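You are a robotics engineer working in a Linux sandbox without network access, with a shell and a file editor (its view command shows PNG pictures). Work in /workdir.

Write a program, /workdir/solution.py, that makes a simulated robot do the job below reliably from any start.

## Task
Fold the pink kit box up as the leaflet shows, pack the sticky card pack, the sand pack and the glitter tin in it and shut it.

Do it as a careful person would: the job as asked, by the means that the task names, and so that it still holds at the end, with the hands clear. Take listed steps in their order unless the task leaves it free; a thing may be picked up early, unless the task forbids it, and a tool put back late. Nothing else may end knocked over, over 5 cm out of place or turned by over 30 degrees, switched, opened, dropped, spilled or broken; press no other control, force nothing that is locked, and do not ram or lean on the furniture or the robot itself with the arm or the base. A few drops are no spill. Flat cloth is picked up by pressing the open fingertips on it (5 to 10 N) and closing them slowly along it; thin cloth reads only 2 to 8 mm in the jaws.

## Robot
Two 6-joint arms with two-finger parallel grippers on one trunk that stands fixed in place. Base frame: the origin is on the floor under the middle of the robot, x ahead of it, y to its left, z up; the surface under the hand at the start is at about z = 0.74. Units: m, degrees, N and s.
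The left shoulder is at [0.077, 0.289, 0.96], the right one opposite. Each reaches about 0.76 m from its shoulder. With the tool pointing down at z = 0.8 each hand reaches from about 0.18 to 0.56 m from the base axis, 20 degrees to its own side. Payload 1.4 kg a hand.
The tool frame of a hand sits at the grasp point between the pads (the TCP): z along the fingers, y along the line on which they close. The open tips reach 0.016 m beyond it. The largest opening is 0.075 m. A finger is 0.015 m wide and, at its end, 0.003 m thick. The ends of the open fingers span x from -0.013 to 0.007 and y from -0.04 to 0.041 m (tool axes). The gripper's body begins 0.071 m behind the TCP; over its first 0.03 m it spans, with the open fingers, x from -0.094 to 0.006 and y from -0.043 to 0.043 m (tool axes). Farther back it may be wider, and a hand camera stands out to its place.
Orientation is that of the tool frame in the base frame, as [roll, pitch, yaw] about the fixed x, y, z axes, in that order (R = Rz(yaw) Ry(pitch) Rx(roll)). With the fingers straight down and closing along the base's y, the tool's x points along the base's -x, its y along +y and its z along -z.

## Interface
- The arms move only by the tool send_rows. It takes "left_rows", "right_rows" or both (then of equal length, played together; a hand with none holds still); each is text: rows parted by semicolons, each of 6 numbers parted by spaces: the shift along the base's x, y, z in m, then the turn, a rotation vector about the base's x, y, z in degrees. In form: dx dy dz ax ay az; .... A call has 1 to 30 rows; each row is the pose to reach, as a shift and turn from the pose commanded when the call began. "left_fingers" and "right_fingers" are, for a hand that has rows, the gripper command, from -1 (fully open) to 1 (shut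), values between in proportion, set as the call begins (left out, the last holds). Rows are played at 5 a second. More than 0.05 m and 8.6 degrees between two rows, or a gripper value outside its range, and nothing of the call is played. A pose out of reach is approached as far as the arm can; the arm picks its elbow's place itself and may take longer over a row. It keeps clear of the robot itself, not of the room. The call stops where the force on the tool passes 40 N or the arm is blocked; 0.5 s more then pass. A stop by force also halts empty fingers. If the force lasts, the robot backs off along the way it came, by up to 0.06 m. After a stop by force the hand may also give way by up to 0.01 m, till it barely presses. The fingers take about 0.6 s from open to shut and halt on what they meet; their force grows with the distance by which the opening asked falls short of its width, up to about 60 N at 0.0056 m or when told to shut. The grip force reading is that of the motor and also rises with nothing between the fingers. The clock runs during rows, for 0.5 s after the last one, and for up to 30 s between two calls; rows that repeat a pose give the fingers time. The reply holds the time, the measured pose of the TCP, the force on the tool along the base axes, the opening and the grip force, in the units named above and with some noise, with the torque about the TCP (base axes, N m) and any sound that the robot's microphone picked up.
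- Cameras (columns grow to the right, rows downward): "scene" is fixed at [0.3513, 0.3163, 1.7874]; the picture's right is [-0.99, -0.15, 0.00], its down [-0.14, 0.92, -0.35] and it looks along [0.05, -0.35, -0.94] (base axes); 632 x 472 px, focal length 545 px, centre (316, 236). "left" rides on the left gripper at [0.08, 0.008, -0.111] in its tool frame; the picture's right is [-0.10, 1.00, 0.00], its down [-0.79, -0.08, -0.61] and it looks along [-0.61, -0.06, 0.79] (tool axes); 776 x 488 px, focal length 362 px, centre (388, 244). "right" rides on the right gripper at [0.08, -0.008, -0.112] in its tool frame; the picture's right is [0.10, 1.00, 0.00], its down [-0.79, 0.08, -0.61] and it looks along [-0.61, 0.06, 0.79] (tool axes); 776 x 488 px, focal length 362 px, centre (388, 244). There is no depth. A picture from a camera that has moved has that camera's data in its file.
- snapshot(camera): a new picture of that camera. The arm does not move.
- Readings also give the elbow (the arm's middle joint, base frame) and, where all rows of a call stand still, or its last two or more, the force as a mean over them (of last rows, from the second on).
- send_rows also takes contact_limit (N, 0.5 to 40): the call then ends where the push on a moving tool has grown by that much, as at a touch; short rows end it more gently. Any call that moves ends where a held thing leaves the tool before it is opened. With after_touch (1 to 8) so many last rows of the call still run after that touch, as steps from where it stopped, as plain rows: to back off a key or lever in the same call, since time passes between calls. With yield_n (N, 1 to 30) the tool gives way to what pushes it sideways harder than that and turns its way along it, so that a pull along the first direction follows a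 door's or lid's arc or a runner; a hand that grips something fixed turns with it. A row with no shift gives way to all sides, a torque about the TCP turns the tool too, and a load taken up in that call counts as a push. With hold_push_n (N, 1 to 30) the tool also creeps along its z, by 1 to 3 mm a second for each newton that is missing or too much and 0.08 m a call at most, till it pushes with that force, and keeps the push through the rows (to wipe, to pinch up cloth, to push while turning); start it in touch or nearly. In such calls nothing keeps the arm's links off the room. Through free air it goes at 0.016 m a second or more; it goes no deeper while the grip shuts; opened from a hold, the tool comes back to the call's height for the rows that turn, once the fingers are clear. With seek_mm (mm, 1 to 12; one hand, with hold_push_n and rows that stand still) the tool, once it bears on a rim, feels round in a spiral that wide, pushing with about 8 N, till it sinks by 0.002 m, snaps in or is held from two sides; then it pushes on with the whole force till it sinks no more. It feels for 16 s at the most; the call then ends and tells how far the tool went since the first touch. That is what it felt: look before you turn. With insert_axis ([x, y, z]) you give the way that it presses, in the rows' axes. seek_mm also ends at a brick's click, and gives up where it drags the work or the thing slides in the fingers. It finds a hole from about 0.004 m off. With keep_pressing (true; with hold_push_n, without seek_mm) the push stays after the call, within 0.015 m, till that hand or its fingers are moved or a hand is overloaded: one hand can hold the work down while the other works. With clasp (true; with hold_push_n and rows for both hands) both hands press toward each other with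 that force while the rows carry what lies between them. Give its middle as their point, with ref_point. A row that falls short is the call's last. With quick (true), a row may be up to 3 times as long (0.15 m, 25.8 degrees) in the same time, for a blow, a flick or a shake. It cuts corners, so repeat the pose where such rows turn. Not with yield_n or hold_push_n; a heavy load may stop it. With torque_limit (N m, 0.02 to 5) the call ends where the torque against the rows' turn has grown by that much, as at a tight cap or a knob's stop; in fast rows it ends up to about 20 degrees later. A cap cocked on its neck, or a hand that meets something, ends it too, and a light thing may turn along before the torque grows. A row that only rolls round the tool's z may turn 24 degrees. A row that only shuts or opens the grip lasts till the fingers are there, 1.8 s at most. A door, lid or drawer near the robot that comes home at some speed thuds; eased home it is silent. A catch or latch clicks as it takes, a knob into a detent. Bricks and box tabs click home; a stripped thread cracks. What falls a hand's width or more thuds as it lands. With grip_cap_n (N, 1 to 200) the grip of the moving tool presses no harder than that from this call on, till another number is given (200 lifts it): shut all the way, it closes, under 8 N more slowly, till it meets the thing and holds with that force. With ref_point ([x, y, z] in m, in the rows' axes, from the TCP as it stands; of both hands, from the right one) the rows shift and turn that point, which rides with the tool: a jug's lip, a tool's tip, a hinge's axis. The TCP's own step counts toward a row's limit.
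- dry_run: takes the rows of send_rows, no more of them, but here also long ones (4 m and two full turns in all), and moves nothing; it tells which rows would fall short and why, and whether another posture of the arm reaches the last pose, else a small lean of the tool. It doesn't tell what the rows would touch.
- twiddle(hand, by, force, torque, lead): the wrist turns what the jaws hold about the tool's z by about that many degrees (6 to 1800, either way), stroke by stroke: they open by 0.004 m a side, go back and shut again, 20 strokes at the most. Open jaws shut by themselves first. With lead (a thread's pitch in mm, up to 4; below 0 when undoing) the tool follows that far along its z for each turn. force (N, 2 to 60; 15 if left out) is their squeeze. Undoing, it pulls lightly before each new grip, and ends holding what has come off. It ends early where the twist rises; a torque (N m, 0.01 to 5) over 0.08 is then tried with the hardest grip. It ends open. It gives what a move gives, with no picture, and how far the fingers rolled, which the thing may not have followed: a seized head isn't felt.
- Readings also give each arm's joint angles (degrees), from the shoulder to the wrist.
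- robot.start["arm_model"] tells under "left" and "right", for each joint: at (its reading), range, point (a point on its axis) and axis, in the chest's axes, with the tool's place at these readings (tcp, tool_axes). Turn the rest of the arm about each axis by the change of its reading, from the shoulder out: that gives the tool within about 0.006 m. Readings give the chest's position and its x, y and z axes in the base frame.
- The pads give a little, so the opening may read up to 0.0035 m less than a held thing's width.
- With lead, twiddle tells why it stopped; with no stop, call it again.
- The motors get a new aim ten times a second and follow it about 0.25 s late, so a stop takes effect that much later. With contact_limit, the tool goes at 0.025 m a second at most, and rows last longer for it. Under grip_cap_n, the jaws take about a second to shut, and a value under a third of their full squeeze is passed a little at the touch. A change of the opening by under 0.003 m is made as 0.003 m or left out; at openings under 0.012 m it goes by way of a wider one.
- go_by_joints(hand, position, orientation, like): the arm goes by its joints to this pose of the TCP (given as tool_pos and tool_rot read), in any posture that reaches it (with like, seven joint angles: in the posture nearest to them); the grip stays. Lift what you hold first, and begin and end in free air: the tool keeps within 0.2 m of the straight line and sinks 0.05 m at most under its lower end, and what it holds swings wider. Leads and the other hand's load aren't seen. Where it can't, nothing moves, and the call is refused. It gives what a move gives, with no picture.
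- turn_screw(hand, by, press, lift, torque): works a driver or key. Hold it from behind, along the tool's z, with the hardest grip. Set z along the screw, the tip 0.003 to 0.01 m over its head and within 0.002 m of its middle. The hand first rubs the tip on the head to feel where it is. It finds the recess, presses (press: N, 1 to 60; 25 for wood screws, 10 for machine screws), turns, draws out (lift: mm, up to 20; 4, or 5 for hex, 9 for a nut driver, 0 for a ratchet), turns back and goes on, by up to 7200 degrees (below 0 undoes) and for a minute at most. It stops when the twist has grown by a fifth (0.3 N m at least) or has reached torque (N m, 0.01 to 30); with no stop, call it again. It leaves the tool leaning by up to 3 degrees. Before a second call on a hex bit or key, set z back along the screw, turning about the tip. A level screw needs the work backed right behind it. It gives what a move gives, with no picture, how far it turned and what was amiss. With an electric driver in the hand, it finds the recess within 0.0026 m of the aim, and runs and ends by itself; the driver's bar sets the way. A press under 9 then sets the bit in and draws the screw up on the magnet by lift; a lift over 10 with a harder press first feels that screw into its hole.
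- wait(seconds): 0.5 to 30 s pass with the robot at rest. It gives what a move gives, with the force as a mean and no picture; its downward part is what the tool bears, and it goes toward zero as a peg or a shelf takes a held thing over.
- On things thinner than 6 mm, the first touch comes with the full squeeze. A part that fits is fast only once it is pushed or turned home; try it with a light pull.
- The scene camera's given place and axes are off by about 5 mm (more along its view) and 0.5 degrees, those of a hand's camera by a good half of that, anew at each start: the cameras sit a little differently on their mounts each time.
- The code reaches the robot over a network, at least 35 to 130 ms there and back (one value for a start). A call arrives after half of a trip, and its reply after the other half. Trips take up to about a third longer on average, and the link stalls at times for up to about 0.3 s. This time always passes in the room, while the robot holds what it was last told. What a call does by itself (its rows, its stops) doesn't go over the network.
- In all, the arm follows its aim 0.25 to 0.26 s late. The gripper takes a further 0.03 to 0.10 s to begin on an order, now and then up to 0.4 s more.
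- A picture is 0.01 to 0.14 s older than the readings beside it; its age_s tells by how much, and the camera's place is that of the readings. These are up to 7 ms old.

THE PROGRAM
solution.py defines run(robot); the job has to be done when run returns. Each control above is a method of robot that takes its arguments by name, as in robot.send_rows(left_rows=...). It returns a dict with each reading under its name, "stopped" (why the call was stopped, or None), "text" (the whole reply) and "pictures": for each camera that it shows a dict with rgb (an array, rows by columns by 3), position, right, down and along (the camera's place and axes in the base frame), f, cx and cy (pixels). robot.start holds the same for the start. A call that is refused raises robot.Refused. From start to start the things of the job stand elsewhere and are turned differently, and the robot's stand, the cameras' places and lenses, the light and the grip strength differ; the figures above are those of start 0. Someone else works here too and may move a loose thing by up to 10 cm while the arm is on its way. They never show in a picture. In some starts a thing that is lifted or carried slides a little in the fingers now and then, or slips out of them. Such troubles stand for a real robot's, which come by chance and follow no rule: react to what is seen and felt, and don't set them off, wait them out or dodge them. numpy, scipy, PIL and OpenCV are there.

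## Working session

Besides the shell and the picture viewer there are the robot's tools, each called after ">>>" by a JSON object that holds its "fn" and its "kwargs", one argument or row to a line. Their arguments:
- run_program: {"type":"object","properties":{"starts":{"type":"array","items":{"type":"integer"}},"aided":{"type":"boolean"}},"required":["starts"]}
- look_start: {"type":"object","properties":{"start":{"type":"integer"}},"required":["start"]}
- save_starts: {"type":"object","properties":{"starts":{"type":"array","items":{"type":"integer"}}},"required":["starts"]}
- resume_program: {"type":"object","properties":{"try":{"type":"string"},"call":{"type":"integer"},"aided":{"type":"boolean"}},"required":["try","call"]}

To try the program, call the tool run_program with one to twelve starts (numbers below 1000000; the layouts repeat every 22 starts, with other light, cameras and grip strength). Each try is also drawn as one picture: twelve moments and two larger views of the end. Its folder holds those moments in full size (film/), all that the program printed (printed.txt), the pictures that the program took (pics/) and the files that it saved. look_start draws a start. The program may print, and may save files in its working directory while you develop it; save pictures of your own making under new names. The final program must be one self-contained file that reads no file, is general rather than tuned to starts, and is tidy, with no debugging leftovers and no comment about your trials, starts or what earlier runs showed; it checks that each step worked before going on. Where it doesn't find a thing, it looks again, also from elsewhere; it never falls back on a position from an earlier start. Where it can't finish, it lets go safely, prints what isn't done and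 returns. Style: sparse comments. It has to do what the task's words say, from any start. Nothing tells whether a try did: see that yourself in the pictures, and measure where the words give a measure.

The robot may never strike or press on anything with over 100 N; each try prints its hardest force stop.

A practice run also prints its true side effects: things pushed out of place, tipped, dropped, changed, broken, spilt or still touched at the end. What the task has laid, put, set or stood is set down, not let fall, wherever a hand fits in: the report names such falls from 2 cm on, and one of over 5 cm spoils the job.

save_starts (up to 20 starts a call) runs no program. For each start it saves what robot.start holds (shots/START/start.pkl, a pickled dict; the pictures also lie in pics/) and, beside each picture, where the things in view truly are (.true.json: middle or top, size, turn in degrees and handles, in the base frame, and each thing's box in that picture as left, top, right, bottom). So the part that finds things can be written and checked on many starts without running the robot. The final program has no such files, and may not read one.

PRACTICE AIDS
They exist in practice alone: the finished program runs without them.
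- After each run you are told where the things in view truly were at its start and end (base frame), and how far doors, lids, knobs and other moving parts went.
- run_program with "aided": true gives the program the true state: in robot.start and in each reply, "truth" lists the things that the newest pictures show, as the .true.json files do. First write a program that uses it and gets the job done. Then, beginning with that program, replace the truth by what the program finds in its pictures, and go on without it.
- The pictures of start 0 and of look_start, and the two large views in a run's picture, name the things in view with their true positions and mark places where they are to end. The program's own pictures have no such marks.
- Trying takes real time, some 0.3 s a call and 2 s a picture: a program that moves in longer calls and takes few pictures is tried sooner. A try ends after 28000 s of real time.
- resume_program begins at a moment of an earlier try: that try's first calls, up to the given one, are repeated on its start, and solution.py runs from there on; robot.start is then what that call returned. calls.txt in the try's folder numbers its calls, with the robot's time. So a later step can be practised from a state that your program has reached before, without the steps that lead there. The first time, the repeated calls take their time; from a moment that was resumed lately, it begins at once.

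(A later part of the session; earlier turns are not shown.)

```bash
cd /workdir && cat src/a_arm.py src/b_box.py
```

```text
"""Folds the kit box, packs it and shuts it."""
import re
from contextlib import suppress
from functools import cache
from itertools import permutations, product

import cv2
import numpy as np
from scipy.spatial.distance import cdist
from scipy.spatial.transform import Rotation

TABLE = 0.74
X, Y, UP = np.eye(3)
ZERO = np.zeros(3)
DOWN = np.diag([-1., 1, -1])
TIP = np.array([.0015, 0, .014])
SIDE = {'left': 1, 'right': -1}
LIMITS = np.array([[-148, 173], [-88, 118], [16, 175], [-88, 88], [2, 178], [-118, 118.]])
STIFFNESS = np.array([4.4, 7.1, 4.4, .39, .33, .18])
FRICTION = np.array([.08, .24, .14, .45, .55, .62])
FLEX = np.array([.01, .028, .01, .44, .43, .1])
FLANGE = np.array([[0, 0, 1.], [0, 1, 0], [-1, 0, 0]])
# An arm's errors: joint offsets, base shift, base tilt, link lengths, sag, camera shift, camera turn.
ERROR_MEAN = np.r_[0, .65, -.1, 0, 0, 0, 0, 0, -3.3, 0, -1, -1.7, -1.4, -.5, 0, .28, .05, .44, .43, 0, np.zeros(6)]
ERROR_SD = np.r_[1, .5, .5, 2, 2, 2.5, 10, 6, 3, .15, .2, .8, .8, .6, .01, .1, .1, .15, .15, .05, [1.9] * 3, [.25] * 3]


class Failed(Exception):
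    pass


class Slipped(Failed):
    pass


def sin(a):
    return np.sin(np.radians(a))


def cos(a):
    return np.cos(np.radians(a))


def atan2(y, x):
    return np.degrees(np.arctan2(y, x))


def wrap(a):
    return (a + 180) % 360 - 180


def norm(v):
    return np.sqrt(np.sum(np.square(v), -1))


def unit(v):
    return np.asarray(v, float) / (norm(v)[..., None] + 1e-12)


def dot(a, b):
    return np.sum(a * b, -1)


def turn(v):
    return cv2.Rodrigues(np.radians(np.asarray(v, float)))[0]


def turn_of(R):
    return np.degrees(Rotation.from_matrix(R).as_rotvec())


def rot_x(a):
    return turn([a, 0, 0])


def rot_y(a):
    return turn([0, a, 0])


def rot_z(a):
    return turn([0, 0, a])


def frame(z, x):
    """Tool axes with the fingers along z and the camera's side towards x."""
    z = unit(z)
    x = unit(x - np.dot(x, z) * z)
    return np.array([x, np.cross(z, x), z]).T


def pad(sign, gap):
    """The tip of one finger, in the tool's axes."""
    return TIP + Y * np.sign(sign) * gap / 2000


def arm_base(hand):
    return np.array([.06, .3 * SIDE[hand], .96])


def chain(hand, q, link=ZERO):
    """The joints' points and axes, and the tool's pose."""
    s, base = SIDE[hand], arm_base(hand)
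    R0 = rot_z(-s * q[0])
    shoulder = base + R0[:, 0] * .02
    R1 = R0 @ rot_y(q[1])
    elbow = shoulder + R1[:, 2] * (.264 + link[0])
    R2 = R1 @ rot_y(q[2] - 90)
    fore = elbow + R2 @ [.245 + link[1], 0, .06 + .24 * link[1]]
    R3 = R2 @ rot_y(q[3])
    wrist = fore + R3[:, 0] * (.074 + link[2])
    R4 = R3 @ rot_z(s * (q[4] - 90))
    R5 = R4 @ rot_x(-s * q[5])
    points = np.array([base, shoulder, elbow, fore, wrist, wrist])
    axes = np.array([-s * UP, R0[:, 1], R0[:, 1], R0[:, 1], s * R3[:, 2], -s * R4[:, 0]])
    return points, axes, wrist + R5 @ [.1663, 0, -.044], R5 @ FLANGE


def inverse(hand, p, R):
    s = SIDE[hand]
    w = p - .1663 * R[:, 2] - .044 * R[:, 0] - arm_base(hand)
    yaw = atan2(w[1], w[0])
    z = rot_z(-yaw) @ R[:, 2]
    pitch, swing = atan2(-z[2], z[0]), atan2(z[1], np.hypot(z[0], z[2]))
    M = (rot_z(yaw) @ rot_y(pitch) @ rot_z(swing)).T @ R @ FLANGE.T
    r, u = np.hypot(w[0], w[1]) - .02 - .074 * cos(pitch), w[2] + .074 * sin(pitch)
    upper, fore = .264, np.hypot(.245, .06)
    c = (r * r + u * u - upper ** 2 - fore ** 2) / (2 * upper * fore)
    if abs(c) > 1:
        return None
    bend = np.degrees(np.arccos(c))
    shoulder = atan2(r, u) - atan2(fore * sin(bend), upper + fore * c)
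    elbow = bend + atan2(.06, .245)
    return np.array([-s * yaw, shoulder, elbow, pitch - shoulder - elbow + 90, 90 + s * swing,
                     -s * atan2(M[2, 1], M[1, 1])])


def within_limits(q):
    return q is not None and np.all(q > LIMITS[:, 0]) and np.all(q < LIMITS[:, 1])


def levers(hand, q, point):
    """The joints' torques for each newton at a point of the tool."""
    points, axes, p, R = chain(hand, q)
    return np.cross(axes, p + R @ point - points)


def gravity(hand, q):
    P, A, p, R = chain(hand, q)
    masses = [(1.47, (P[1] + P[2]) / 2), (.98, (P[2] + P[3]) / 2),
              (.47, P[3] + (P[4] - P[3]) * .676 + SIDE[hand] * A[4] * .03),
              (.4, P[4] + R[:, 2] * .01), (.7, p - R @ [.035, 0, .09])]
    torque = np.zeros(6)
    for j, (mass, centre) in enumerate(masses, 2):
        d = centre - P[:j]
        torque[:j] -= 9.81 * mass * (A[:j, 0] * d[:, 1] - A[:j, 1] * d[:, 0])
    return torque / [1, 10, 5, 1, 1, 1]


def true_pose(hand, q, error):
    p, R = chain(hand, q + error[:6] + error[14:20] * gravity(hand, q), error[11:14] / 1000)[2:]
    tilt = turn([error[9], error[10], 0])
    return arm_base(hand) + tilt @ (p - arm_base(hand)) + error[6:9] / 1000, tilt @ R


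def camera_mount(hand, error):
    s = SIDE[hand]
    axes = frame([-.6088, -.0596 * s, .791], np.array([-.0974 * s, .9952, 0]))
    return np.array([.0803, .0078 * s, -.1119]) + error[20:23] / 1000, turn(error[23:26]) @ axes


def camera_pose(hand, q, error):
    (p, R), (at, axes) = true_pose(hand, q, error), camera_mount(hand, error)
    return p + R @ at, R @ axes


def hand_balls():
    """Balls that fill a hand: x, y, z, radius, and the finger that each moves with."""
    balls = []
    for z, r in ((12.5, 3.5), (6, 3.5), (-1, 4), (-9, 4.5), (-19, 6), (-32, 8), (-46, 11), (-60, 12)):
        edge = np.interp(z, [-71, -55, 9, 15], [-80, -60, -13, -5])
        for x in np.linspace(edge + r, 7 - r, 2 + int((7 - edge - 2 * r) / (1.7 * r))):
            balls += [(x, s * (r - 2 * (r < 5)), z, r, s) for s in (1, -1)]
    balls += [(x, y, -86, 18, 0) for x in np.linspace(-79, -9, 4) for y in np.linspace(-30, 30, 4)]
    balls += [(-44, 0, z, 35, 0) for z in (-115, -150, -190)]
    balls += [(20, 0, -128, 10, 0), (38, 0, -128, 10, 0), (56, 0, -126, 10, 0), (86, 0, -119, 28, 0)]
    return np.array(balls) / [1000, 1000, 1000, 1000, 1]


HAND = hand_balls()
FINGERS = int(np.sum(HAND[:, 4] != 0))
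RADII = np.r_[HAND[:, 3], [.04] * 7, [.048] * 6]


def body(hand, q, p, R, gap):
    """The middles of the balls that fill the hand and the arm."""
    joints = chain(hand, q)[0]
    t = np.linspace(0, 1, 6)[:, None]
    return np.vstack([p + (HAND[:, :3] + np.outer(HAND[:, 4], Y) * gap / 2000) @ R.T, joints[4],
                      joints[3] + (joints[2] - joints[3]) * t, joints[2] + (joints[1] - joints[2]) * t])


def apart(one, other):
    return np.min(cdist(one, other) - RADII[:, None] - RADII)


def room(points):
    """How far the hand and the forearm keep from the robot's stand, its trunk and the leaflet's end of the table."""
    x, y, z = points[:-6].T
    stand = np.maximum(x - .18, z - .92)
    trunk = np.maximum(x - .14, abs(y) - .16)
    return np.min(np.min([stand, trunk, .69 - x + .6 * (z - TABLE)], 0) - RADII[:-6])


class Aim:
    """A pose for a point of the tool, and the force and torque that it is to exert there."""

    def __init__(self, p, R, force=ZERO, point=TIP, torque=ZERO):
        self.p, self.R, self.point = np.array(p, float), R, np.array(point, float)
        self.force, self.torque = np.array(force, float), np.array(torque, float)

    def tcp(self):
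        return self.p - self.R @ self.point

    def moved(self, shift=ZERO, force=ZERO):
        return Aim(self.p + shift, self.R, force, self.point)

    def lifted(self, mm):
        return self.moved(UP * mm / 1000)

    def back(self, mm):
        return self.moved(-self.R[:, 2] * mm / 1000)

    def pressing(self, newtons):
        return self.moved(force=-UP * newtons)

    def rows_to(self, end, step):
        p = self.tcp() + self.R @ end.point
        rows = max(norm(end.p - p) / step, norm(end.tcp() - self.tcp()) / .04,
                   norm(turn_of(end.R @ self.R.T)) / 6.5, norm(end.force - self.force) / 5)
        return max(1, int(np.ceil(rows - 1e-3)))

    def towards(self, end, rows):
        p, v = self.tcp() + self.R @ end.point, turn_of(end.R @ self.R.T)
        return [Aim(p + (end.p - p) * t, turn(v * t) @ self.R, self.force + (end.force - self.force) * t, end.point,
                    self.torque + (end.torque - self.torque) * t) for t in np.arange(1, rows + 1) / rows]


class Arm:
    """Works in true poses, and leads the soft joints by their friction and their load."""

    def __init__(self, link, hand):
        self.link, self.hand = link, hand
        self.error = ERROR_MEAN.copy()
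        self.command = self.reading()
        self.forget()

    def forget(self):
        self.wanted, self.lead = self.joints(), np.zeros(6)
        self.aim = Aim(*true_pose(self.hand, self.wanted, self.error), point=ZERO)

    def reading(self):
        last = self.link.last
        return (np.array(last[self.hand + '_tool_pos'], float),
                Rotation.from_euler('xyz', last[self.hand + '_tool_rot'], degrees=True).as_matrix())

    def joints(self):
        coarse = np.delete(self.link.last[self.hand + '_joint angles'], 2)
        fine = inverse(self.hand, *self.reading())
        return fine if fine is not None and abs(fine - coarse).max() < 1 else coarse

    def gap(self):
        return self.link.last[self.hand + '_finger_gap'] * 1000

    def force(self):
        """The force that the tool exerts, from how far the joints trail their command."""
        q, commanded = self.joints(), inverse(self.hand, *self.command)
        if commanded is None:
            return ZERO
        A = levers(self.hand, q, self.aim.point) / (STIFFNESS * FRICTION)[:, None]
        return np.linalg.lstsq(A, (commanded - q - self.lead) / FRICTION, rcond=None)[0]

    def flexed(self, touching=False):
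        q = self.joints()
        if touching or norm(self.aim.force) > 1:
            return q - FLEX * (levers(self.hand, q, self.aim.point) @ self.force())
        return q

    def where(self):
        p, R = true_pose(self.hand, self.flexed(True), self.error)
        return p + R @ self.aim.point

    def take_aim(self, aim):
        """Goes on from this aim, where the tool already is."""
        self.aim, self.wanted = aim, self.solve(aim)

    def body(self, q=None, gap=None):
        q = self.flexed() if q is None else q
        return body(self.hand, q, *true_pose(self.hand, q, self.error), self.gap() if gap is None else gap)

    def joints_for(self, aim, rounds=3):
        p, R = aim.tcp(), aim.R
        for _ in range(rounds):
            q = inverse(self.hand, p, R)
            if q is None:
                return None
            at, axes = true_pose(self.hand, q, self.error)
            p, R = p + aim.tcp() - at, aim.R @ axes.T @ R
        return inverse(self.hand, p, R)

    def solve(self, aim):
        q = self.joints_for(aim, 2)
        if not within_limits(q):
            self.forget()
            raise Failed('a pose is out of the %s hand\'s reach' % self.hand)
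        return q

    def posed(self, aim, gap=30):
        q = self.joints_for(aim, 1)
        return (None, None) if q is None else (q, body(self.hand, q, aim.tcp(), aim.R, gap))

    def ease(self, aims, gap=30, beside=None, least=-5):
        """How well the poses keep from the joints' limits, the room and the other arm; under 0 they fail."""
        worst = 99
        for aim in aims:
            q, points = self.posed(aim, gap)
            if q is None:
                return -99
            worst = min(worst, np.min(q - LIMITS[:, 0]) - 2, np.min(LIMITS[:, 1] - q) - 2, q[2] - 22,
                        500 * room(points), 1000 * np.min((points[:, 2] - RADII)[FINGERS:] - TABLE),
                        99 if beside is None else 500 * apart(points, beside) - 5)
            if worst < least:
                break
        return worst

    def loaded(self, q, aim):
        torque = levers(self.hand, q, aim.point) @ aim.force + chain(self.hand, q)[1] @ aim.torque
        return chain(self.hand, q + self.lead + torque * (1 / STIFFNESS + FLEX))[2:]

    def plan(self, end, rows):
        poses = []
        for self.aim in self.aim.towards(end, rows):
            q = self.solve(self.aim)
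            self.lead = np.clip(self.lead + 2 * (q - self.wanted), -FRICTION, FRICTION)
            self.wanted = q
            poses.append(self.loaded(q, self.aim))
        return poses

    def move(self, *aims, step=.04, grip=None, **options):
        poses = [pose for aim in aims for pose in self.plan(aim, self.aim.rows_to(aim, step))]
        self.link.play({self: poses}, {self: grip}, **options)

    def settle(self):
        bias = np.zeros(6)
        for _ in range(2):
            miss = self.wanted - self.joints()
            if norm(np.radians(miss) @ levers(self.hand, self.wanted, self.aim.point)) < .0007:
                break
            off = abs(miss) > .3 * FRICTION
            same = off & (self.lead * miss > .9 * FRICTION * abs(miss))
            bias += np.clip(miss, -FRICTION, FRICTION) * same
            self.lead = np.where(off, FRICTION * np.sign(miss), self.lead)
            self.link.play({self: [self.loaded(self.wanted + bias, self.aim)]})

    def grip(self, gap, **options):
        self.link.play({self: [self.command] * 3}, {self: gap}, **options)

    def follow(self, route, aim, grip=None, **options):
        poses = []
        for q in route:
            start, self.wanted = self.wanted, q
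            self.lead = np.clip(2 * (q - start), -FRICTION, FRICTION)
            reach = norm(chain(self.hand, q)[2] - chain(self.hand, start)[2])
            rows = int(max(abs(q - start).max() / 6.5, reach / .04)) + 1
            poses += poses[-1:] + [chain(self.hand, start + (q - start) * t + self.lead)[2:]
                                   for t in np.arange(1, rows + 1) / rows]
        self.aim = aim
        self.link.play({self: poses}, {self: grip}, **options)


class Link:
    """Sends commanded poses to the robot as rows."""

    def __init__(self, robot):
        self.robot, self.last, self.sounds = robot, robot.start, ''

    def wait(self, seconds):
        self.heard(self.robot.wait(seconds=seconds))

    def heard(self, reply):
        self.last = reply
        self.sounds += str(reply.get('heard') or '')

    def play(self, paths, grips=None, holding=False, **options):
        """Unless the hand is to be holding something, it goes on where a thing leaves the fingers."""
        paths = {arm: self.divided([arm.command] + path) for arm, path in paths.items()}
        while any(paths.values()):
            count = min(30, max(map(len, paths.values())))
            call = dict(options)
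            for arm, path in paths.items():
                part = (path + (path[-1:] or [arm.command]) * count)[:count]
                p0, R0 = arm.command
                call[arm.hand + '_rows'] = '; '.join(
                    '%.5f %.5f %.5f %.3f %.3f %.3f' % (*(p - p0), *turn_of(R @ R0.T)) for p, R in part)
                if (grips or {}).get(arm) is not None:
                    call[arm.hand + '_fingers'] = float(np.clip(1 - grips[arm] / 37.5, -1, 1))
                arm.command = part[-1]
            self.heard(self.robot.send_rows(**call))
            stopped = self.last['stopped'] or ''
            if not stopped and 'short by' not in self.last['text']:
                paths = {arm: path[count:] for arm, path in paths.items()}
                continue
            ends = {arm: arm.command for arm in paths}
            for arm in paths:
                arm.command = arm.reading()
            row = re.search(r'row (\d+)', stopped)
            if 'left the tool' in stopped and row and not holding:
                paths = {arm: self.divided([arm.command] + (path[int(row.group(1)):] or [ends[arm]]))
                         for arm, path in paths.items()}
                continue
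            for arm in paths:
                if not stopped:
                    self.anchor(arm)
                arm.forget()
            raise (Slipped if 'left the tool' in stopped else Failed)(stopped or 'the arm fell short of a pose')

    def anchor(self, arm):
        """Makes the commanded pose known again."""
        p, R = arm.reading()
        self.heard(self.robot.go_by_joints(
            hand=arm.hand, position=list(p + UP * .01), orientation=list(self.last[arm.hand + '_tool_rot']),
            like=list(self.last[arm.hand + '_joint angles'])))
        arm.command = p + UP * .01, R

    @staticmethod
    def divided(poses):
        out = []
        for (p0, R0), (p1, R1) in zip(poses, poses[1:]):
            v = turn_of(R1 @ R0.T)
            rows = int(max(norm(p1 - p0) / .048, norm(v) / 8.3)) + 1
            out += [(p0 + (p1 - p0) * k / rows, turn(v * k / rows) @ R0) for k in range(1, rows + 1)]
        return out

    def together(self, one, other, pairs, step=.04, grip=None):
        paths = {one: [], other: []}
        for a, b in pairs:
            rows = max(one.aim.rows_to(a, step), other.aim.rows_to(b, step))
            paths[one] += one.plan(a, rows)
            paths[other] += other.plan(b, rows)
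        self.play(paths, {one: grip})


# The blank, in mm: x across, y from the front wall to the lid, z from the middle of the card.
CARD = 2.4
NAME, END = {-1: 'left ', 1: 'right '}, {-1: 'front ', 1: 'back '}


def mirrored(half):
    return half + [(-x, y) for x, y in half[::-1]]


def blank():
    """For each panel: its parent, a point on its crease, the way that it extends, and its outline."""
    panels = {
        'base': (None, (0, 0), (0, 1), mirrored([(76.5, -69), (76.5, 69)])),
        'front wall': ('base', (0, -69), (0, -1), mirrored([(77.5, -114), (77.5, -69)])),
        'wall top': ('front wall', (0, -114), (0, -1), mirrored([(73.5, -121), (73.5, -114)])),
        'inner wall': ('wall top', (0, -121), (0, -1),
                       mirrored([(22, -163.4), (25, -166.4), (57, -166.4), (60, -163.4), (70.6, -163.4), (73.5, -121)])),
        'back wall': ('base', (0, 69), (0, 1), mirrored([(76.5, 69), (76.5, 114)])),
        'lid': ('back wall', (0, 114), (0, 1), mirrored([(72.2, 114), (72.2, 242)])),
        'lid flap': ('lid', (0, 242), (0, 1), mirrored([(66.8, 242), (55.4, 277.8)]))}
    for s, name in NAME.items():
        for panel, parent, crease, way, outline in (
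                ('side', 'base', (76.5, 0), (1, 0), [(76.5, -66), (121.1, -66), (121.1, 66), (76.5, 66)]),
                ('front ear', name + 'side', (100, -66), (0, -1),
                 [(79.5, -66), (79.5, -124.1), (109.2, -124.1), (119.3, -103.8), (119.3, -66)]),
                ('back ear', name + 'side', (100, 66), (0, 1),
                 [(119.3, 66), (119.3, 97.8), (109.2, 117.6), (79.5, 117.6), (79.5, 66)]),
                ('lid wing', 'lid', (72.2, 178), (1, 0),
                 [(72.2, 119), (78, 120.6), (85.8, 125.3), (93.8, 134.1), (101.7, 146.2), (108.7, 160.3),
                  (108.7, 220.3), (72.2, 234.5)])):
            panels[name + panel] = (parent, (s * crease[0], crease[1]), (s * way[0], way[1]),
                                    [(s * x, y) for x, y in outline[::s]])
    return {name: (parent, np.r_[crease, 0.], np.r_[way, 0.], np.c_[outline, np.zeros(len(outline))])
            for name, (parent, crease, way, outline) in panels.items()}


PANELS = blank()
INDEX = {name: k for k, name in enumerate(PANELS)}
CREASES = list(PANELS)[1:]


def lineage(panel):
    return [] if panel is None else lineage(PANELS[panel][0]) + [panel]


def bounds():
    """Each panel's convex hull, as lines."""
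    lines = np.tile([0, 0, -1e3], (len(PANELS), 10, 1))
    for k, (_, _, _, outline) in enumerate(PANELS.values()):
        corners = cv2.convexHull(outline[:, :2].astype('f4'))[:, 0]
        out = unit((np.roll(corners, -1, 0) - corners)[:, ::-1] * [1, -1])
        lines[k, :len(out)] = np.c_[out, -dot(out, corners)]
    return lines


def rim_points():
    """Points along the panels' rims: the panel, the point, the way out, and whether the card is cut there."""
    rows = []
    for name, (_, _, _, outline) in PANELS.items():
        creases = [panel[1:3] for other, panel in PANELS.items() if panel[0] and name in (other, panel[0])]
        for a, b in zip(outline, np.roll(outline, -1, 0)):
            count = int((norm(b - a) - 2) / 5)
            for p in a + (b - a) * (np.arange(count)[:, None] + .5) / max(count, 1):
                cut = all(abs(dot(p - crease, way)) > .1 for crease, way in creases)
                rows.append((INDEX[name], p / 1000, np.cross(unit(b - a), UP), cut))
    return [np.array(column) for column in zip(*rows)]


BOUNDS = bounds()
RIM_PANEL, RIM_POINT, RIM_OUT, RIM_CUT = rim_points()
MOVES = np.array([[crease in lineage(panel) for crease in CREASES] for panel in PANELS])


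class Box:
    """The pose of the box and the angles of its creases."""

    def __init__(self, centre, R, angles=None):
        self.centre, self.R = np.array(centre, float), R
        self.angles = dict(dict.fromkeys(CREASES, 0.), **(angles or {}))

    @staticmethod
    def lying(x, y, yaw, angles=None):
        return Box([x, y, TABLE + CARD / 2000], rot_z(yaw), angles)

    def yaw(self):
        return atan2(self.R[1, 0], self.R[0, 0])

    def level(self):
        return Box.lying(*self.centre[:2], self.yaw(), self.angles)

    def bent(self, angles):
        return Box(self.centre, self.R, dict(self.angles, **angles))

    def tipped(self, panel, angle):
        """The box turned up about the crease of a panel that stays where it is."""
        crease, way = PANELS[panel][1:3]
        R = self.R @ turn(np.cross(UP, way) * angle)
        return Box(self.centre + (self.R - R) @ crease / 1000, R, self.angles).bent({panel: self.angles[panel] + angle})

    def folded(self, panel, p, R):
        crease, way = PANELS[panel][1:3]
        axes = R @ turn(np.array([way[1], -way[0], 0]) * self.angles[panel])
        return p + (R - axes) @ crease / 1000, axes

    def place(self, panel):
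        return (self.centre, self.R) if panel == 'base' else self.folded(panel, *self.place(PANELS[panel][0]))

    def places(self):
        places = {'base': (self.centre, self.R)}
        for panel in CREASES:
            places[panel] = self.folded(panel, *places[PANELS[panel][0]])
        return [np.array(column) for column in zip(*places.values())]

    def at(self, point, panel='base'):
        p, R = self.place(panel)
        return p + np.asarray(point, float) @ R.T / 1000

    def local(self, p):
        return (p - self.centre) @ self.R * 1000

    def outlines(self):
        return [p + panel[3] @ R.T / 1000 for p, R, panel in zip(*self.places(), PANELS.values())]

    def aim(self, point, axes, panel='base', force=ZERO, tip=TIP):
        return Aim(self.at(point, panel), self.place(panel)[1] @ axes, self.R @ np.array(force, float), tip)

    def distance(self, points):
        p, R = self.places()
        local = (points - p[:, None]) @ R * 1000
        beside = np.max(local[..., :2] @ BOUNDS[..., :2].transpose(0, 2, 1) + BOUNDS[:, None, :, 2], -1)
        return np.min(np.hypot(beside.clip(0), local[..., 2]), 0) / 1000

    def hit(self, origin, rays):
        """How far along each ray it meets each panel."""
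        p, R = self.places()
        start, way = (origin - p)[:, None] @ R, rays @ R
        t = -start[..., 2] / (way[..., 2] + 1e-12)
        at = (start + t[..., None] * way)[..., :2] * 1000
        inside = np.max(at @ BOUNDS[..., :2].transpose(0, 2, 1) + BOUNDS[:, None, :, 2], -1) < 0
        return np.where(inside & (t > 0), t, np.inf)
```

```bash
cd /workdir && cat src/c_eye.py src/d_poses.py src/e_sight.py
```

```text
PINK = .112
# The items: length, width, height, the height of their coloured side, and their print as colour patches.
SAND, CARDS, TIN = 'sand pack', 'sticky card pack', 'glitter tin'
ITEMS = {
    SAND: ((88, 40, 18), 18, (-.17, .3), [(0, 0, 88, 40, (0, .03))] + [
        (x, -7, 11.5, 20, tint) for x, tint in zip(np.linspace(-34, 34, 6), (
            (.36, -.06), (.05, -.3), (-.3, -.1), (-.12, .27), (.14, .08), (.2, -.2)))]),
    CARDS: ((76, 52, 16), 16, (0, -.22), [(0, 0, 76, 52, (0, -.22))]),
    TIN: ((37, 37, 19), 5, (-.33, -.17), [(0, 0, 37, 37, (-.33, -.17))])}


class View:
    """A picture with its camera's pose, balanced on the table's colour, and with the robot masked out."""

    def __init__(self, picture, position, axes, robot, radii, balance=None):
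        self.f, self.middle = picture['f'], np.array([picture['cx'], picture['cy']]) - .5
        self.position, self.axes = self.given = position, axes
        rgb = cv2.GaussianBlur(np.asarray(picture['rgb'], 'f4'), (0, 0), .6) + 6
        self.light = rgb.sum(-1)
        self.free = np.ones(self.light.shape, 'f4')
        for at, depth, r in zip(*self.project(robot), radii):
            if depth > r and norm(at) < 5000:
                stretch = np.hypot(1, min(norm(at - self.middle) / self.f, 1.3))
                cv2.circle(self.free, tuple(int(v) for v in at), int(self.f * (r + .002) * stretch / depth + 3), 0, -1)
        self.balance = self.table_colour(rgb) if balance is None else balance
        rgb = rgb / self.balance.astype('f4')
        rgb /= rgb.sum(-1, keepdims=True) + .12
        self.pink = rgb @ np.array([1, -1.6, .6], 'f4') / PINK
        self.tint = rgb @ np.array([[1, -.5], [-1, -.5], [0, 1]], 'f4')

    def table_colour(self, rgb):
        spots = self.project(np.array(list(product(np.linspace(.27, .68, 60), np.linspace(-.4, .4, 90), [TABLE]))))[0]
        colours = self.read(rgb, spots[None])[0][self.read(self.free, spots[None])[0] > .99]
        if len(colours) < 50:
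            return np.array([170., 160, 145])
        pink = colours @ [1, -1.6, .6] / colours.sum(1)
        return np.median(colours[pink <= np.percentile(pink, 10) + .04], 0)

    def project(self, points):
        q = (points - self.position) @ self.axes
        return q[..., :2] / np.maximum(q[..., 2:], 1e-3) * self.f + self.middle, q[..., 2]

    def rays(self, pixels):
        return np.c_[(pixels - self.middle) / self.f, np.ones(len(pixels))] @ self.axes.T

    @staticmethod
    def read(image, pixels):
        return cv2.remap(image, pixels.clip(-9, 9999).astype('f4'), None, cv2.INTER_LINEAR)

    def from_above(self, image, centre, half, pitch, z):
        """The image as it lies on a level plane, with rows along y and columns along x."""
        x, y = np.meshgrid(*[centre[k] + np.arange(-int(half[k] / pitch), int(half[k] / pitch) + 1) * pitch for k in (0, 1)])
        pixels = self.project(np.dstack([x, y, np.full(x.shape, z)]))[0]
        free = self.read(self.free, pixels)
        return self.read(image, pixels) * (free if image.ndim == 2 else free[..., None]), np.dstack([x, y])

    def shadow(self, points, z):
        """Where points are seen on a level plane."""
        return (self.position + (points - self.position) * ((z - self.position[2]) / np.minimum(
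            points[:, 2] - self.position[2], -.02))[:, None])[:, :2]


def paint(canvas, points, value):
    corners = np.round((points + canvas.shape[0] // 2) * 16).astype('i4')
    cv2.fillConvexPoly(canvas, cv2.convexHull(corners), value, shift=4)


def best_match(image, grid, templates, method):
    """The best score, place and key among the templates."""
    found = []
    for key, template in templates:
        h = template.shape[0] // 2
        scores = cv2.matchTemplate(cv2.copyMakeBorder(image, h, h, h, h, cv2.BORDER_CONSTANT), template, method)
        k = np.unravel_index(np.argmax(scores), scores.shape)
        found.append((scores[k], grid[k], key))
    return max(found, key=lambda match: match[0])


def search_box(view, box, reach, yaws):
    """Finds the box's pose by its pink shape."""
    pitch = .003
    image, grid = view.from_above(np.clip(2.5 * view.pink - 1, -1, 1), box.centre, (reach + .3, reach + .3), pitch, TABLE)

    def template(yaw):
        canvas = np.zeros((241, 241), 'f4')
        for outline in Box.lying(*box.centre[:2], yaw, box.angles).outlines():
            paint(canvas, (view.shadow(outline, TABLE) - box.centre[:2]) / pitch, 1)
        return canvas
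    _, at, yaw = best_match(image, grid, [(yaw, template(yaw)) for yaw in yaws], cv2.TM_CCORR)
    return Box.lying(*at, yaw, box.angles)


def footprint(name, x, y, yaw):
    length, width, _ = ITEMS[name][0]
    return patch_outline(name, 0, 0, length, width) @ rot_z(yaw).T / 1000 + [x, y, TABLE]


def patch_outline(name, x, y, length, width):
    if name == TIN:
        return np.array([(cos(a), sin(a), 0) for a in range(0, 360, 15)]) * length / 2
    return np.array([(x + a * length / 2, y + b * width / 2, 0) for a, b in ((1, 1), (-1, 1), (-1, -1), (1, -1))])


def search_item(view, name, centre, reach, floor=TABLE):
    """Finds an item by its colours; gives x, y and yaw, or None."""
    (length, width, height), skirt, side_tint, patches = ITEMS[name]
    z = floor + height / 1000
    tint = view.tint * (view.pink < .5)[..., None] if floor > TABLE and name != SAND else view.tint
    yaws = [0] if name == TIN else np.arange(0, 360 if name == SAND else 180, 10)

    def template(yaw, pitch):
        canvas = np.zeros((2 * int((np.hypot(length, width) / 2000 + .015) / pitch * 1.0) + 1,) * 2 + (2,), 'f4')
        fine = cv2.resize(canvas, None, fx=3, fy=3)
        top = footprint(name, *centre, yaw) + UP * (z - TABLE)
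        paint(fine, (view.shadow(np.vstack([top, top - UP * skirt / 1000]), z) - centre) / pitch * 3, side_tint)
        for *patch, colour in patches:
            paint(fine, (patch_outline(name, *patch) @ rot_z(yaw).T)[:, :2] / 1000 / pitch * 3, colour)
        return cv2.resize(fine, canvas.shape[:2], interpolation=cv2.INTER_AREA)
    for pitch in (.002, .001, .0006):
        image, grid = view.from_above(tint, centre, np.add(reach, (.06, .06)), pitch, z)
        templates = {yaw: template(yaw, pitch) for yaw in yaws}
        _, centre, yaw = best_match(image, grid, templates.items(), cv2.TM_CCORR)
        reach, yaws = .008, [0] if name == TIN else yaw + np.linspace(-1, 1, 9) * pitch * 4000
    model = templates[yaw]
    half = (model.shape[0] // 2 + .5) * pitch
    inside = norm(model) > .01
    seen, model = view.from_above(tint, centre, (half, half), pitch, z)[0][inside], model[inside]
    strength, likeness = np.sum(seen * model) / np.sum(model ** 2), np.sum(unit(seen.ravel()) * unit(model.ravel()))
    return (*centre, yaw) if strength > .33 and likeness > .72 else None


class Rims:
    """The rims of the panels that a view should show, where pink ends or a cut edge crosses it."""

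    def __init__(self, box, view, chosen=slice(None)):
        p, R = box.places()
        panel, cut = RIM_PANEL[chosen], RIM_CUT[chosen]
        point = p[panel] + (R[panel] @ RIM_POINT[chosen, :, None])[..., 0]
        out, up = (R[panel] @ RIM_OUT[chosen, :, None])[..., 0], R[panel][..., 2]
        pixel, depth = view.project(point)
        along, outwards, upwards = (view.project(point + v * .0012)[0] - pixel for v in (np.cross(up, out), out, up))
        normal = unit(along)[:, ::-1] * [1, -1]
        normal *= np.where(dot(outwards, normal) < 0, -1, 1)[:, None]
        half = abs(dot(upwards, normal))
        band = cut & (dot(view.position - point, out) > 0)
        inner = np.where(band, -half, half)
        probes = np.vstack([pixel + normal * s[:, None] for s in (inner.clip(max=0) - 2, half + 2.5, 0 * half)])
        before, beyond, through = np.split(box.hit(view.position, view.rays(probes)), 3, 1)
        before, beyond = np.isfinite(before).any(0), np.isfinite(beyond).any(0)
        through[panel, np.arange(len(panel))] = np.inf
        use = (depth > .04) & (through.min(0) > depth - .002) & (view.read(view.free, pixel[None])[0] > .99)
        use &= (before != beyond) | (before & band & (half > .45))
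        use &= norm(along) > .3 * view.f * .0012 / depth.clip(.01)
        thin = before & beyond & (half < 1.2)
        self.view = view
        self.panel, self.point, self.pixel, self.normal = panel[use], point[use], pixel[use], normal[use]
        self.drops, self.rises = before[use, None], beyond[use, None]
        self.inner, self.outer = np.where(thin, -1.2, inner)[use, None], np.where(thin, 1.2, half)[use, None]
        slope = np.c_[self.normal, -dot(self.normal, self.pixel - view.middle) / view.f]
        self.slope = slope @ view.axes.T * view.f / depth[use, None]

    def response(self, shifts):
        """How much each rim's pattern is seen at each shift across it."""
        if not len(self.pixel):
            return np.zeros((0, len(shifts)))

        def at(image, offset):
            return self.view.read(image, self.pixel[:, None] + self.normal[:, None] * (offset + shifts)[..., None])
        pink, free = self.view.pink, self.view.free
        drop = (at(pink, self.inner - 1.2) - at(pink, self.inner + 1.2)).clip(0, 1)
        rise = (at(pink, self.outer + 1.2) - at(pink, self.outer - 1.2)).clip(0, 1)
        both = np.sqrt(drop * rise) * 1.3
        seen = at(free, self.inner - 1.2) * at(free, self.outer + 1.2) > .99
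        return np.where(self.drops & self.rises, both, np.where(self.drops, drop, rise)) * seen

    def offsets(self, reach):
        shifts = np.arange(-np.ceil(reach.max(initial=3)) - 2, reach.max(initial=3) + 2.1, .5)
        response = self.response(shifts)
        k = np.argmax(response * np.exp(-.5 * (shifts / reach[:, None]) ** 4), 1)
        peak = response[np.arange(len(k)), k]
        weight = (response - .6 * peak[:, None]).clip(0) * (abs(shifts - shifts[k, None]) < 2.3)
        return weight @ shifts / (weight.sum(1) + 1e-9), (peak > .2) & (abs(shifts[k]) < reach * 1.3)

    def matched(self, within=1.5):
        return self.response(np.arange(-within, within + .1, .75)).max(1, initial=0) > .2

    def rates(self, box):
        """Pixels for each mm and degree of the box, of its creases and of the camera."""
        def turning(centre):
            return np.cross(self.point - centre, self.slope) * np.pi / 180
        p, R = box.places()
        creases = [turning(p[k] + R[k] @ crease / 1000) @ R[k] @ np.cross(way, UP)
                   for k, (_, crease, way, _) in enumerate(PANELS.values()) if k]
        return (np.c_[self.slope / 1000, turning(box.centre), np.transpose(creases) * MOVES[self.panel]],
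                -np.c_[self.slope / 1000, turning(self.view.position)])


def fit_box(guess, views, box_sd, view_sd, rounds=8):
    """Fits the box and the cameras to the rims in the views; gives the box, the changes and their information."""
    sd = np.concatenate([box_sd] + list(view_sd))
    for view in views:
        view.position, view.axes = view.given
    x, box, size = np.zeros(len(sd)), guess, len(box_sd)
    for k in range(rounds):
        rows, misses, weights = [], [], []
        for n, view in enumerate(views):
            rims = Rims(box, view)
            J = np.zeros((len(rims.pixel), len(sd)))
            J[:, :size], J[:, size + 6 * n:size + 6 * n + 6] = rims.rates(box)
            reach = np.maximum(np.minimum(2.2 * norm(J * sd), 45) * .62 ** k, 2.5)
            offset, found = rims.offsets(reach)
            rows, misses, weights = rows + [J[found]], misses + [offset[found]], weights + [reach[found]]
        J, miss, scale = np.vstack(rows), np.concatenate(misses), np.maximum(np.concatenate(weights) / 5, .7)
        step = np.zeros(len(sd))
        for loose in (4, 2, 1, 1):
            weight = 1 / (1 + ((miss - J @ step) / scale / loose) ** 2) / (2 * scale) ** 2
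            information = J.T @ (J * weight[:, None])
            step = np.linalg.solve(information + np.diag(sd ** -2), J.T @ (weight * miss) - x / sd ** 2)
        x += step
        box = Box(guess.centre + x[:3] / 1000, turn(x[3:6]) @ guess.R,
                  {name: guess.angles[name] + change for name, change in zip(CREASES, x[6:size])})
        for view, change in zip(views, x[size:].reshape(-1, 6)):
            view.position, view.axes = view.given[0] + change[:3] / 1000, turn(change[3:]) @ view.given[1]
    return box, x, information


def agreement(box, views):
    """For each panel, how many of its rim points the views should show, and how many they do."""
    shown, matched = np.zeros((2, len(PANELS)))
    for view in views:
        rims = Rims(box, view)
        shown += np.bincount(rims.panel, minlength=len(PANELS))
        matched += np.bincount(rims.panel, rims.matched(), len(PANELS))
    return shown, matched


def search_crease(box, views, crease, angles):
    chosen = MOVES[RIM_PANEL, CREASES.index(crease)]

    def score(angle):
        return sum(np.sum(Rims(box.bent({crease: angle}), view, chosen).matched(2.25) - .45) for view in views)
    return box.bent({crease: max(angles, key=score)})


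def finger_tips(views, expected):
    """The pixels of the open fingers' tips, which stay dark in all the views."""
    light = np.max([view.light for view in views], 0)
    tips = []
    for u, v in np.round(expected).astype(int):
        patch = cv2.resize(light[v - 30:v + 45, u - 35:u + 35], None, fx=4, fy=4, interpolation=cv2.INTER_CUBIC)
        dark = patch < (np.percentile(patch, 4) + np.percentile(patch[:140], 40)) / 2
        _, labels, stats, _ = cv2.connectedComponentsWithStats(dark.astype('u1'))
        rows, columns = np.nonzero(labels == 1 + np.argmax(stats[1:, 4]))
        end = rows < rows.min() + 24
        tips.append((np.array([columns[end].mean(), rows[end].mean()]) - 1.5) / 4 + [u - 35, v - 30])
    return np.array(tips)


def astride(box, panel, angle, camera, lean, along=0, out=22, force=ZERO):
    """The fingers on both faces of a panel; the camera is on that side along its crease, and leans to it."""
    _, crease, way, _ = PANELS[panel]
    line = abs(np.cross(UP, way))
    axes = frame(-way * cos(lean) - line * camera * sin(lean), line * camera)
    return box.bent({panel: angle}).aim(crease + way * out + line * along, axes, panel, force)


def over_side(s, camera, lean, tilt):
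    """Tool axes that point down and, by the tilt, inwards over a side of the blank."""
    return frame(-(s * X * sin(tilt) + UP * cos(tilt)) * cos(lean) - Y * camera * sin(lean), Y * camera)


def on_edge(box, s, camera, lean, point, tilt=8, force=ZERO):
    """The outer finger's lowest corner at a point."""
    axes = over_side(s, camera, lean, tilt)
    return box.aim(point, axes, force=force, tip=pad(axes[0, 1] * s, 75) + X * lean / 6000)


def swung(s, angle, radius):
    """A point of the blank when that side is lifted about the other side's crease."""
    return np.array([s * (radius * cos(angle) - 76.5), 0, radius * sin(angle)])


def lever_poses(box, s, camera, lean):
    side = NAME[s] + 'side'
    return [on_edge(box, s, camera, lean, swung(s, 0, 205)), on_edge(box, s, camera, lean, swung(s, 26, 197), 4),
            on_edge(box, s, camera, lean, swung(s, 1, 218), 40),
            astride(box.tipped(NAME[-s] + 'side', 33), side, 12, camera, lean), astride(box, side, 88, camera, lean)]


def leaning(hand, at, tilt, azimuth, roll):
    """Tool axes that lean from the vertical, with the azimuth and the roll reckoned from the way the arm points."""
    outwards = atan2(*(at - arm_base(hand))[1::-1])
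    way = rot_z(outwards + azimuth) @ X
    return frame(way * sin(tilt) - UP * cos(tilt), rot_z(outwards + roll) @ -X)


def watching(hand, target, distance, axes):
    """The pose that shows the target in the part of the hand's picture that the fingers leave free."""
    at, camera = camera_mount(hand, ERROR_MEAN)
    return Aim(target - axes @ (camera @ unit([0, -.3, 1]) * distance + at), axes, point=ZERO)


def from_front(tilt):
    return frame([0, sin(tilt), -cos(tilt)], X)


def from_behind(tilt, skew=0):
    return rot_z(-skew) @ frame([0, -sin(tilt), -cos(tilt)], X)


def on_ear(box, s, end, angle, off=5):
    """The shut fingers against the outer face of an ear."""
    ear = NAME[s] + END[end] + 'ear'
    at = box.bent({ear: angle}).at((s * 97.5, end * 106, -off), ear)
    return Aim(at, box.R @ frame([0, -end * sin(42), -cos(42)], end * Y))


def behind(box, angles, panel, y, axes, push, ahead=3):
    """The shut fingers against the outer face of a panel, with the box bent to these angles."""
    bent = box.bent(angles)
    return Aim(bent.at((0, y, -1.2), panel), box.R @ axes, bent.place(panel)[1][:, 2] * push,
               pad(axes[2, 1], 2 * ahead))


def behind_front(box, angle):
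    return behind(box, {'front wall': angle, 'wall top': 0, 'inner wall': 0}, 'front wall', -147, from_front(57),
                  min(4, angle / 6))


def behind_lid(box, wall, lid, reach, push=2):
    tilt = np.interp(wall + lid, [100, 165], [55, 25])
    return behind(box, {'back wall': wall, 'lid': lid}, 'lid', 114 + reach, from_behind(tilt, tilt * 25 / 55), push,
                  np.interp(wall + lid, [110, 150], [3, -1]))


def rolling(box, angle):
    """One finger rolls the inner wall over by this angle while the other backs the front wall; also the gap."""
    top = min(.6 * angle, 90)
    bent = box.bent({'front wall': 90, 'wall top': top, 'inner wall': angle - top})
    at = box.local(bent.at((0, -147, -1.2), 'inner wall'))
    tilt = np.clip(atan2(max(at[2] - 26, 0), at[1] + 70.2), 0, 57)
    gap = min((at[1] + 70.2) / cos(tilt) if angle > 60 else 99, angle * .75)
    inner = 300 / (33 if angle < 130 else 26)
    outer = max(0, (300 - inner * (26 + 7 * cos(angle - top) + 45 * cos(angle))) / 26)
    axes = from_front(tilt)
    return box.aim(at, axes, force=[0, inner * cos(angle) + .7 * outer, -inner * sin(angle)],
                   tip=pad(axes[1, 1] + axes[2, 1], gap + np.interp(angle, [20, 60], [6, 0]))), gap


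def on_wing(box, s, angle):
    return astride(box, NAME[s] + 'lid wing', angle, 1, 68, 26, 24)


def on_flap(box, wall, angle):
    return astride(box.bent({'back wall': wall}), 'lid flap', angle, 1, 15, 0, 19)


def finger_end(y):
    return np.array([1, y, 16]) / 1000


def on_rim(box, up=0, y=-65, force=ZERO):
    return box.aim((0, y, 47 + up), from_front(45), force=force, tip=finger_end(-5))


def spanning(box, wall, lid, push=0):
    """The upper finger of the open hand pushes the lid, so that the lower one comes to lie behind the back wall."""
    angle = wall + lid
    at = box.bent({'back wall': wall, 'lid': lid}).at((0, 114 + np.interp(angle, [130, 155], [62, 61]), -1.2), 'lid')
    return box.aim(box.local(at), from_behind(min(187 - angle, 56), np.interp(angle, [100, 140], [20, 0])),
                   force=push * np.array([0, -sin(angle), cos(angle) - .25]), tip=finger_end(34.5))


def backing(box, y=64.2, force=ZERO):
    return box.aim((0, y, 34), from_behind(45), force=force, tip=finger_end(-33))


def tucking(box, wall, angle, beyond, off=0, push=0):
    """The lower finger stands beyond the flap's crease by so much, while the upper one lies on the lid."""
    tilt = max(33, 281 - 1.6 * angle)
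    aim = box.bent({'back wall': wall, 'lid': angle - wall}).aim(
        (0, 242 + beyond, 21.7 - off), frame([0, -sin(tilt), cos(tilt)], X), 'lid', tip=finger_end(21))
    return aim.moved(force=push * unit(box.at((0, 70, 40)) - aim.p) - 2 * UP * (push > 0))


class Grip:
    """A way for a hand to hold the box: by a side, or by the front wall where s is 0."""

    def __init__(self, arm, s, camera, lean, along=0):
        self.arm, self.s, self.camera, self.lean, self.along = arm, s, camera, lean, along

    def pose(self, box, angle=88):
        if self.s:
            return astride(box, NAME[self.s] + 'side', angle, self.camera, self.lean, self.along, 23)
        return box.aim((self.along, -65.5, 24), frame([-self.camera * sin(self.lean), 0, -cos(self.lean)], X * self.camera))

    def approach(self, box):
        """The poses above the panel, before it, astride it and with the fingers shut."""
        angle = box.angles[NAME[self.s] + 'side'] if self.s else 88
        aim = self.pose(box, np.clip(angle, 36, 88))
        if angle > 30:
            return [aim.back(35).lifted(25), aim.back(35), aim, aim]
        low = Aim(box.at((self.s * 103.5, self.along, 3)), aim.R, point=pad(-aim.R[2, 1], 26))
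        before = low.moved(box.R[:, 0] * self.s * .028)
        return [before.lifted(60), before.lifted(4), low, aim]

    def ease(self, box):
        return min(self.arm.ease(self.approach(box), least=0), 12)


FIXED = np.full(6 + len(CREASES), .001)


def share(box, views):
    shown, matched = agreement(box, views)
    return matched.sum() / max(shown.sum(), 25)


class Sight:
    """Takes the pictures, and learns from views of the flat blank how the arms and the cameras truly stand."""

    def __init__(self, link, arms):
        self.link, self.arms, self.balance = link, arms, {}
        scene = link.robot.start['pictures']['scene']
        self.scene = np.array(scene['position']), np.transpose([scene[axis] for axis in ('right', 'down', 'along')])
        # Both arms' errors, the scene camera's shift and turn, and the blank's pose.
        self.state = np.r_[ERROR_MEAN, ERROR_MEAN, np.zeros(9)]
        self.spread = np.diag(np.r_[ERROR_SD, ERROR_SD, 4, 4, 7, .4, .4, .4, 1, 1, 1] ** 2)

    def error(self, arm, state):
        return state[26 * self.arms.index(arm):][:26]

    def camera(self, arm, q, state):
        if arm is None:
            return self.scene[0] + state[52:55] / 1000, turn(state[55:58]) @ self.scene[1]
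        return camera_pose(arm.hand, q, self.error(arm, state))

    def blank(self, state):
        return Box.lying(*state[58:60] / 1000, state[60])

    def view(self, arm=None):
        name, q = (arm.hand, arm.flexed()) if arm else ('scene', None)
        view = View(self.link.robot.snapshot(camera=name)['pictures'][name], *self.camera(arm, q, self.state),
                    np.vstack([each.body() for each in self.arms]), np.tile(RADII, 2), self.balance.get(name))
        self.balance[name], view.arm, view.q = view.balance, arm, q
        return view

    def slopes(self, residual, state):
        miss = residual(state)
        return miss, np.transpose([(miss - residual(state + step)) * 100 for step in np.eye(len(state)) / 100])

    def update(self, residual, noise):
        state = self.state
        for _ in range(3):
            miss, J = self.slopes(residual, state)
            miss = miss + J @ (state - self.state)
            weight = np.linalg.inv(J @ self.spread @ J.T + noise)
            gain = self.spread @ J.T @ weight
            state = self.state + gain @ miss
        if miss @ weight @ miss > 60:
            return False
        self.state, self.spread = state, self.spread - gain @ J @ self.spread
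        for arm in self.arms:
            arm.error = self.error(arm, state)
            arm.aim = Aim(*true_pose(arm.hand, arm.wanted, arm.error), point=ZERO)
        return True

    def place_blank(self, box):
        self.state[58:] = *box.centre[:2] * 1000, box.yaw()
        self.spread[58:], self.spread[:, 58:] = 0, 0
        self.spread[58:, 58:] = np.diag([900, 900, 50])

    def learn(self, view):
        """Learns from where a view shows the blank; tells whether it did show it about there."""
        blank = self.blank(self.state)

        def residual(state):
            now, (position, axes) = self.blank(state), self.camera(view.arm, view.q, state)
            return np.r_[(now.at(blank.local(view.position)) - position) * 1000,
                         turn_of(now.R @ blank.R.T @ view.axes @ axes.T)]
        view.position, view.axes = view.given = self.camera(view.arm, view.q, self.state)
        J = self.slopes(residual, self.state)[1]
        sd = np.sqrt(np.diag(J @ self.spread @ J.T)).clip(max=[12] * 3 + [3] * 3) + np.repeat([4, .8], 3)
        if view.arm and sd[3:].max() > 2.2:
            seen = search_box(view, blank, .06, blank.yaw() + np.arange(-12, 13, 3))
            view.given = blank.at(seen.local(view.position)), blank.R @ seen.R.T @ view.axes
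        information = fit_box(blank, [view], FIXED, [sd], 10)[2][-6:, -6:]
        noise = np.linalg.inv(information + np.diag((3 * sd) ** -2)) + np.diag(np.repeat([.4, .1], 3) ** 2)
        return share(blank, [view]) > .6 and self.update(residual, noise)

    def learn_mount(self, arm, views):
        """Learns from the open fingers' tips how the camera sits on the hand."""
        def tips(state):
            at, axes = camera_mount(arm.hand, self.error(arm, state))
            points = (np.array([[.0048, -.0399, .0149], [.0048, .0399, .0149]]) - at) @ axes
            return points[:, :2] / points[:, 2:] * views[0].f + views[0].middle
        seen = finger_tips(views, tips(self.state))
        self.update(lambda state: (seen - tips(state)).ravel(), np.eye(4) * .7)

    def fit(self, guess, views, changed, moved):
        sd = np.r_[moved, moved, .3, .4, .4, moved / 2, [10 if crease in changed else 1.5 for crease in CREASES]]
        shakes = [np.repeat([.7, .12] if view.arm else [1.5, .06], 3) for view in views]
        return fit_box(guess, views, sd, shakes)[0]

    def find(self, guess, views, changed=(), moved=5):
        """The box as the views show it, or None."""
        box = self.fit(guess, views, changed, moved)
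        if share(box, views) < .6 and not all(view.arm for view in views):
            for view in views:
                view.position, view.axes = view.given
            found = [self.fit(search_box(view, guess, .16, guess.yaw() + np.arange(-60, 61, 5)), views, changed, 6)
                     for view in views]
            box = self.fit(max(found + [box], key=lambda each: share(each, views)), views, changed, 2)
        for crease in CREASES:
            shown, matched = [count[MOVES[:, CREASES.index(crease)]].sum() for count in agreement(box, views)]
            if shown >= 8 and matched < .45 * shown:
                other = search_crease(box, views, crease, range(-5, 131, 3))
                if share(other, views) > share(box, views):
                    box = self.fit(other, views, [crease], 2)
        return box.level() if share(box, views) > .55 else None
```

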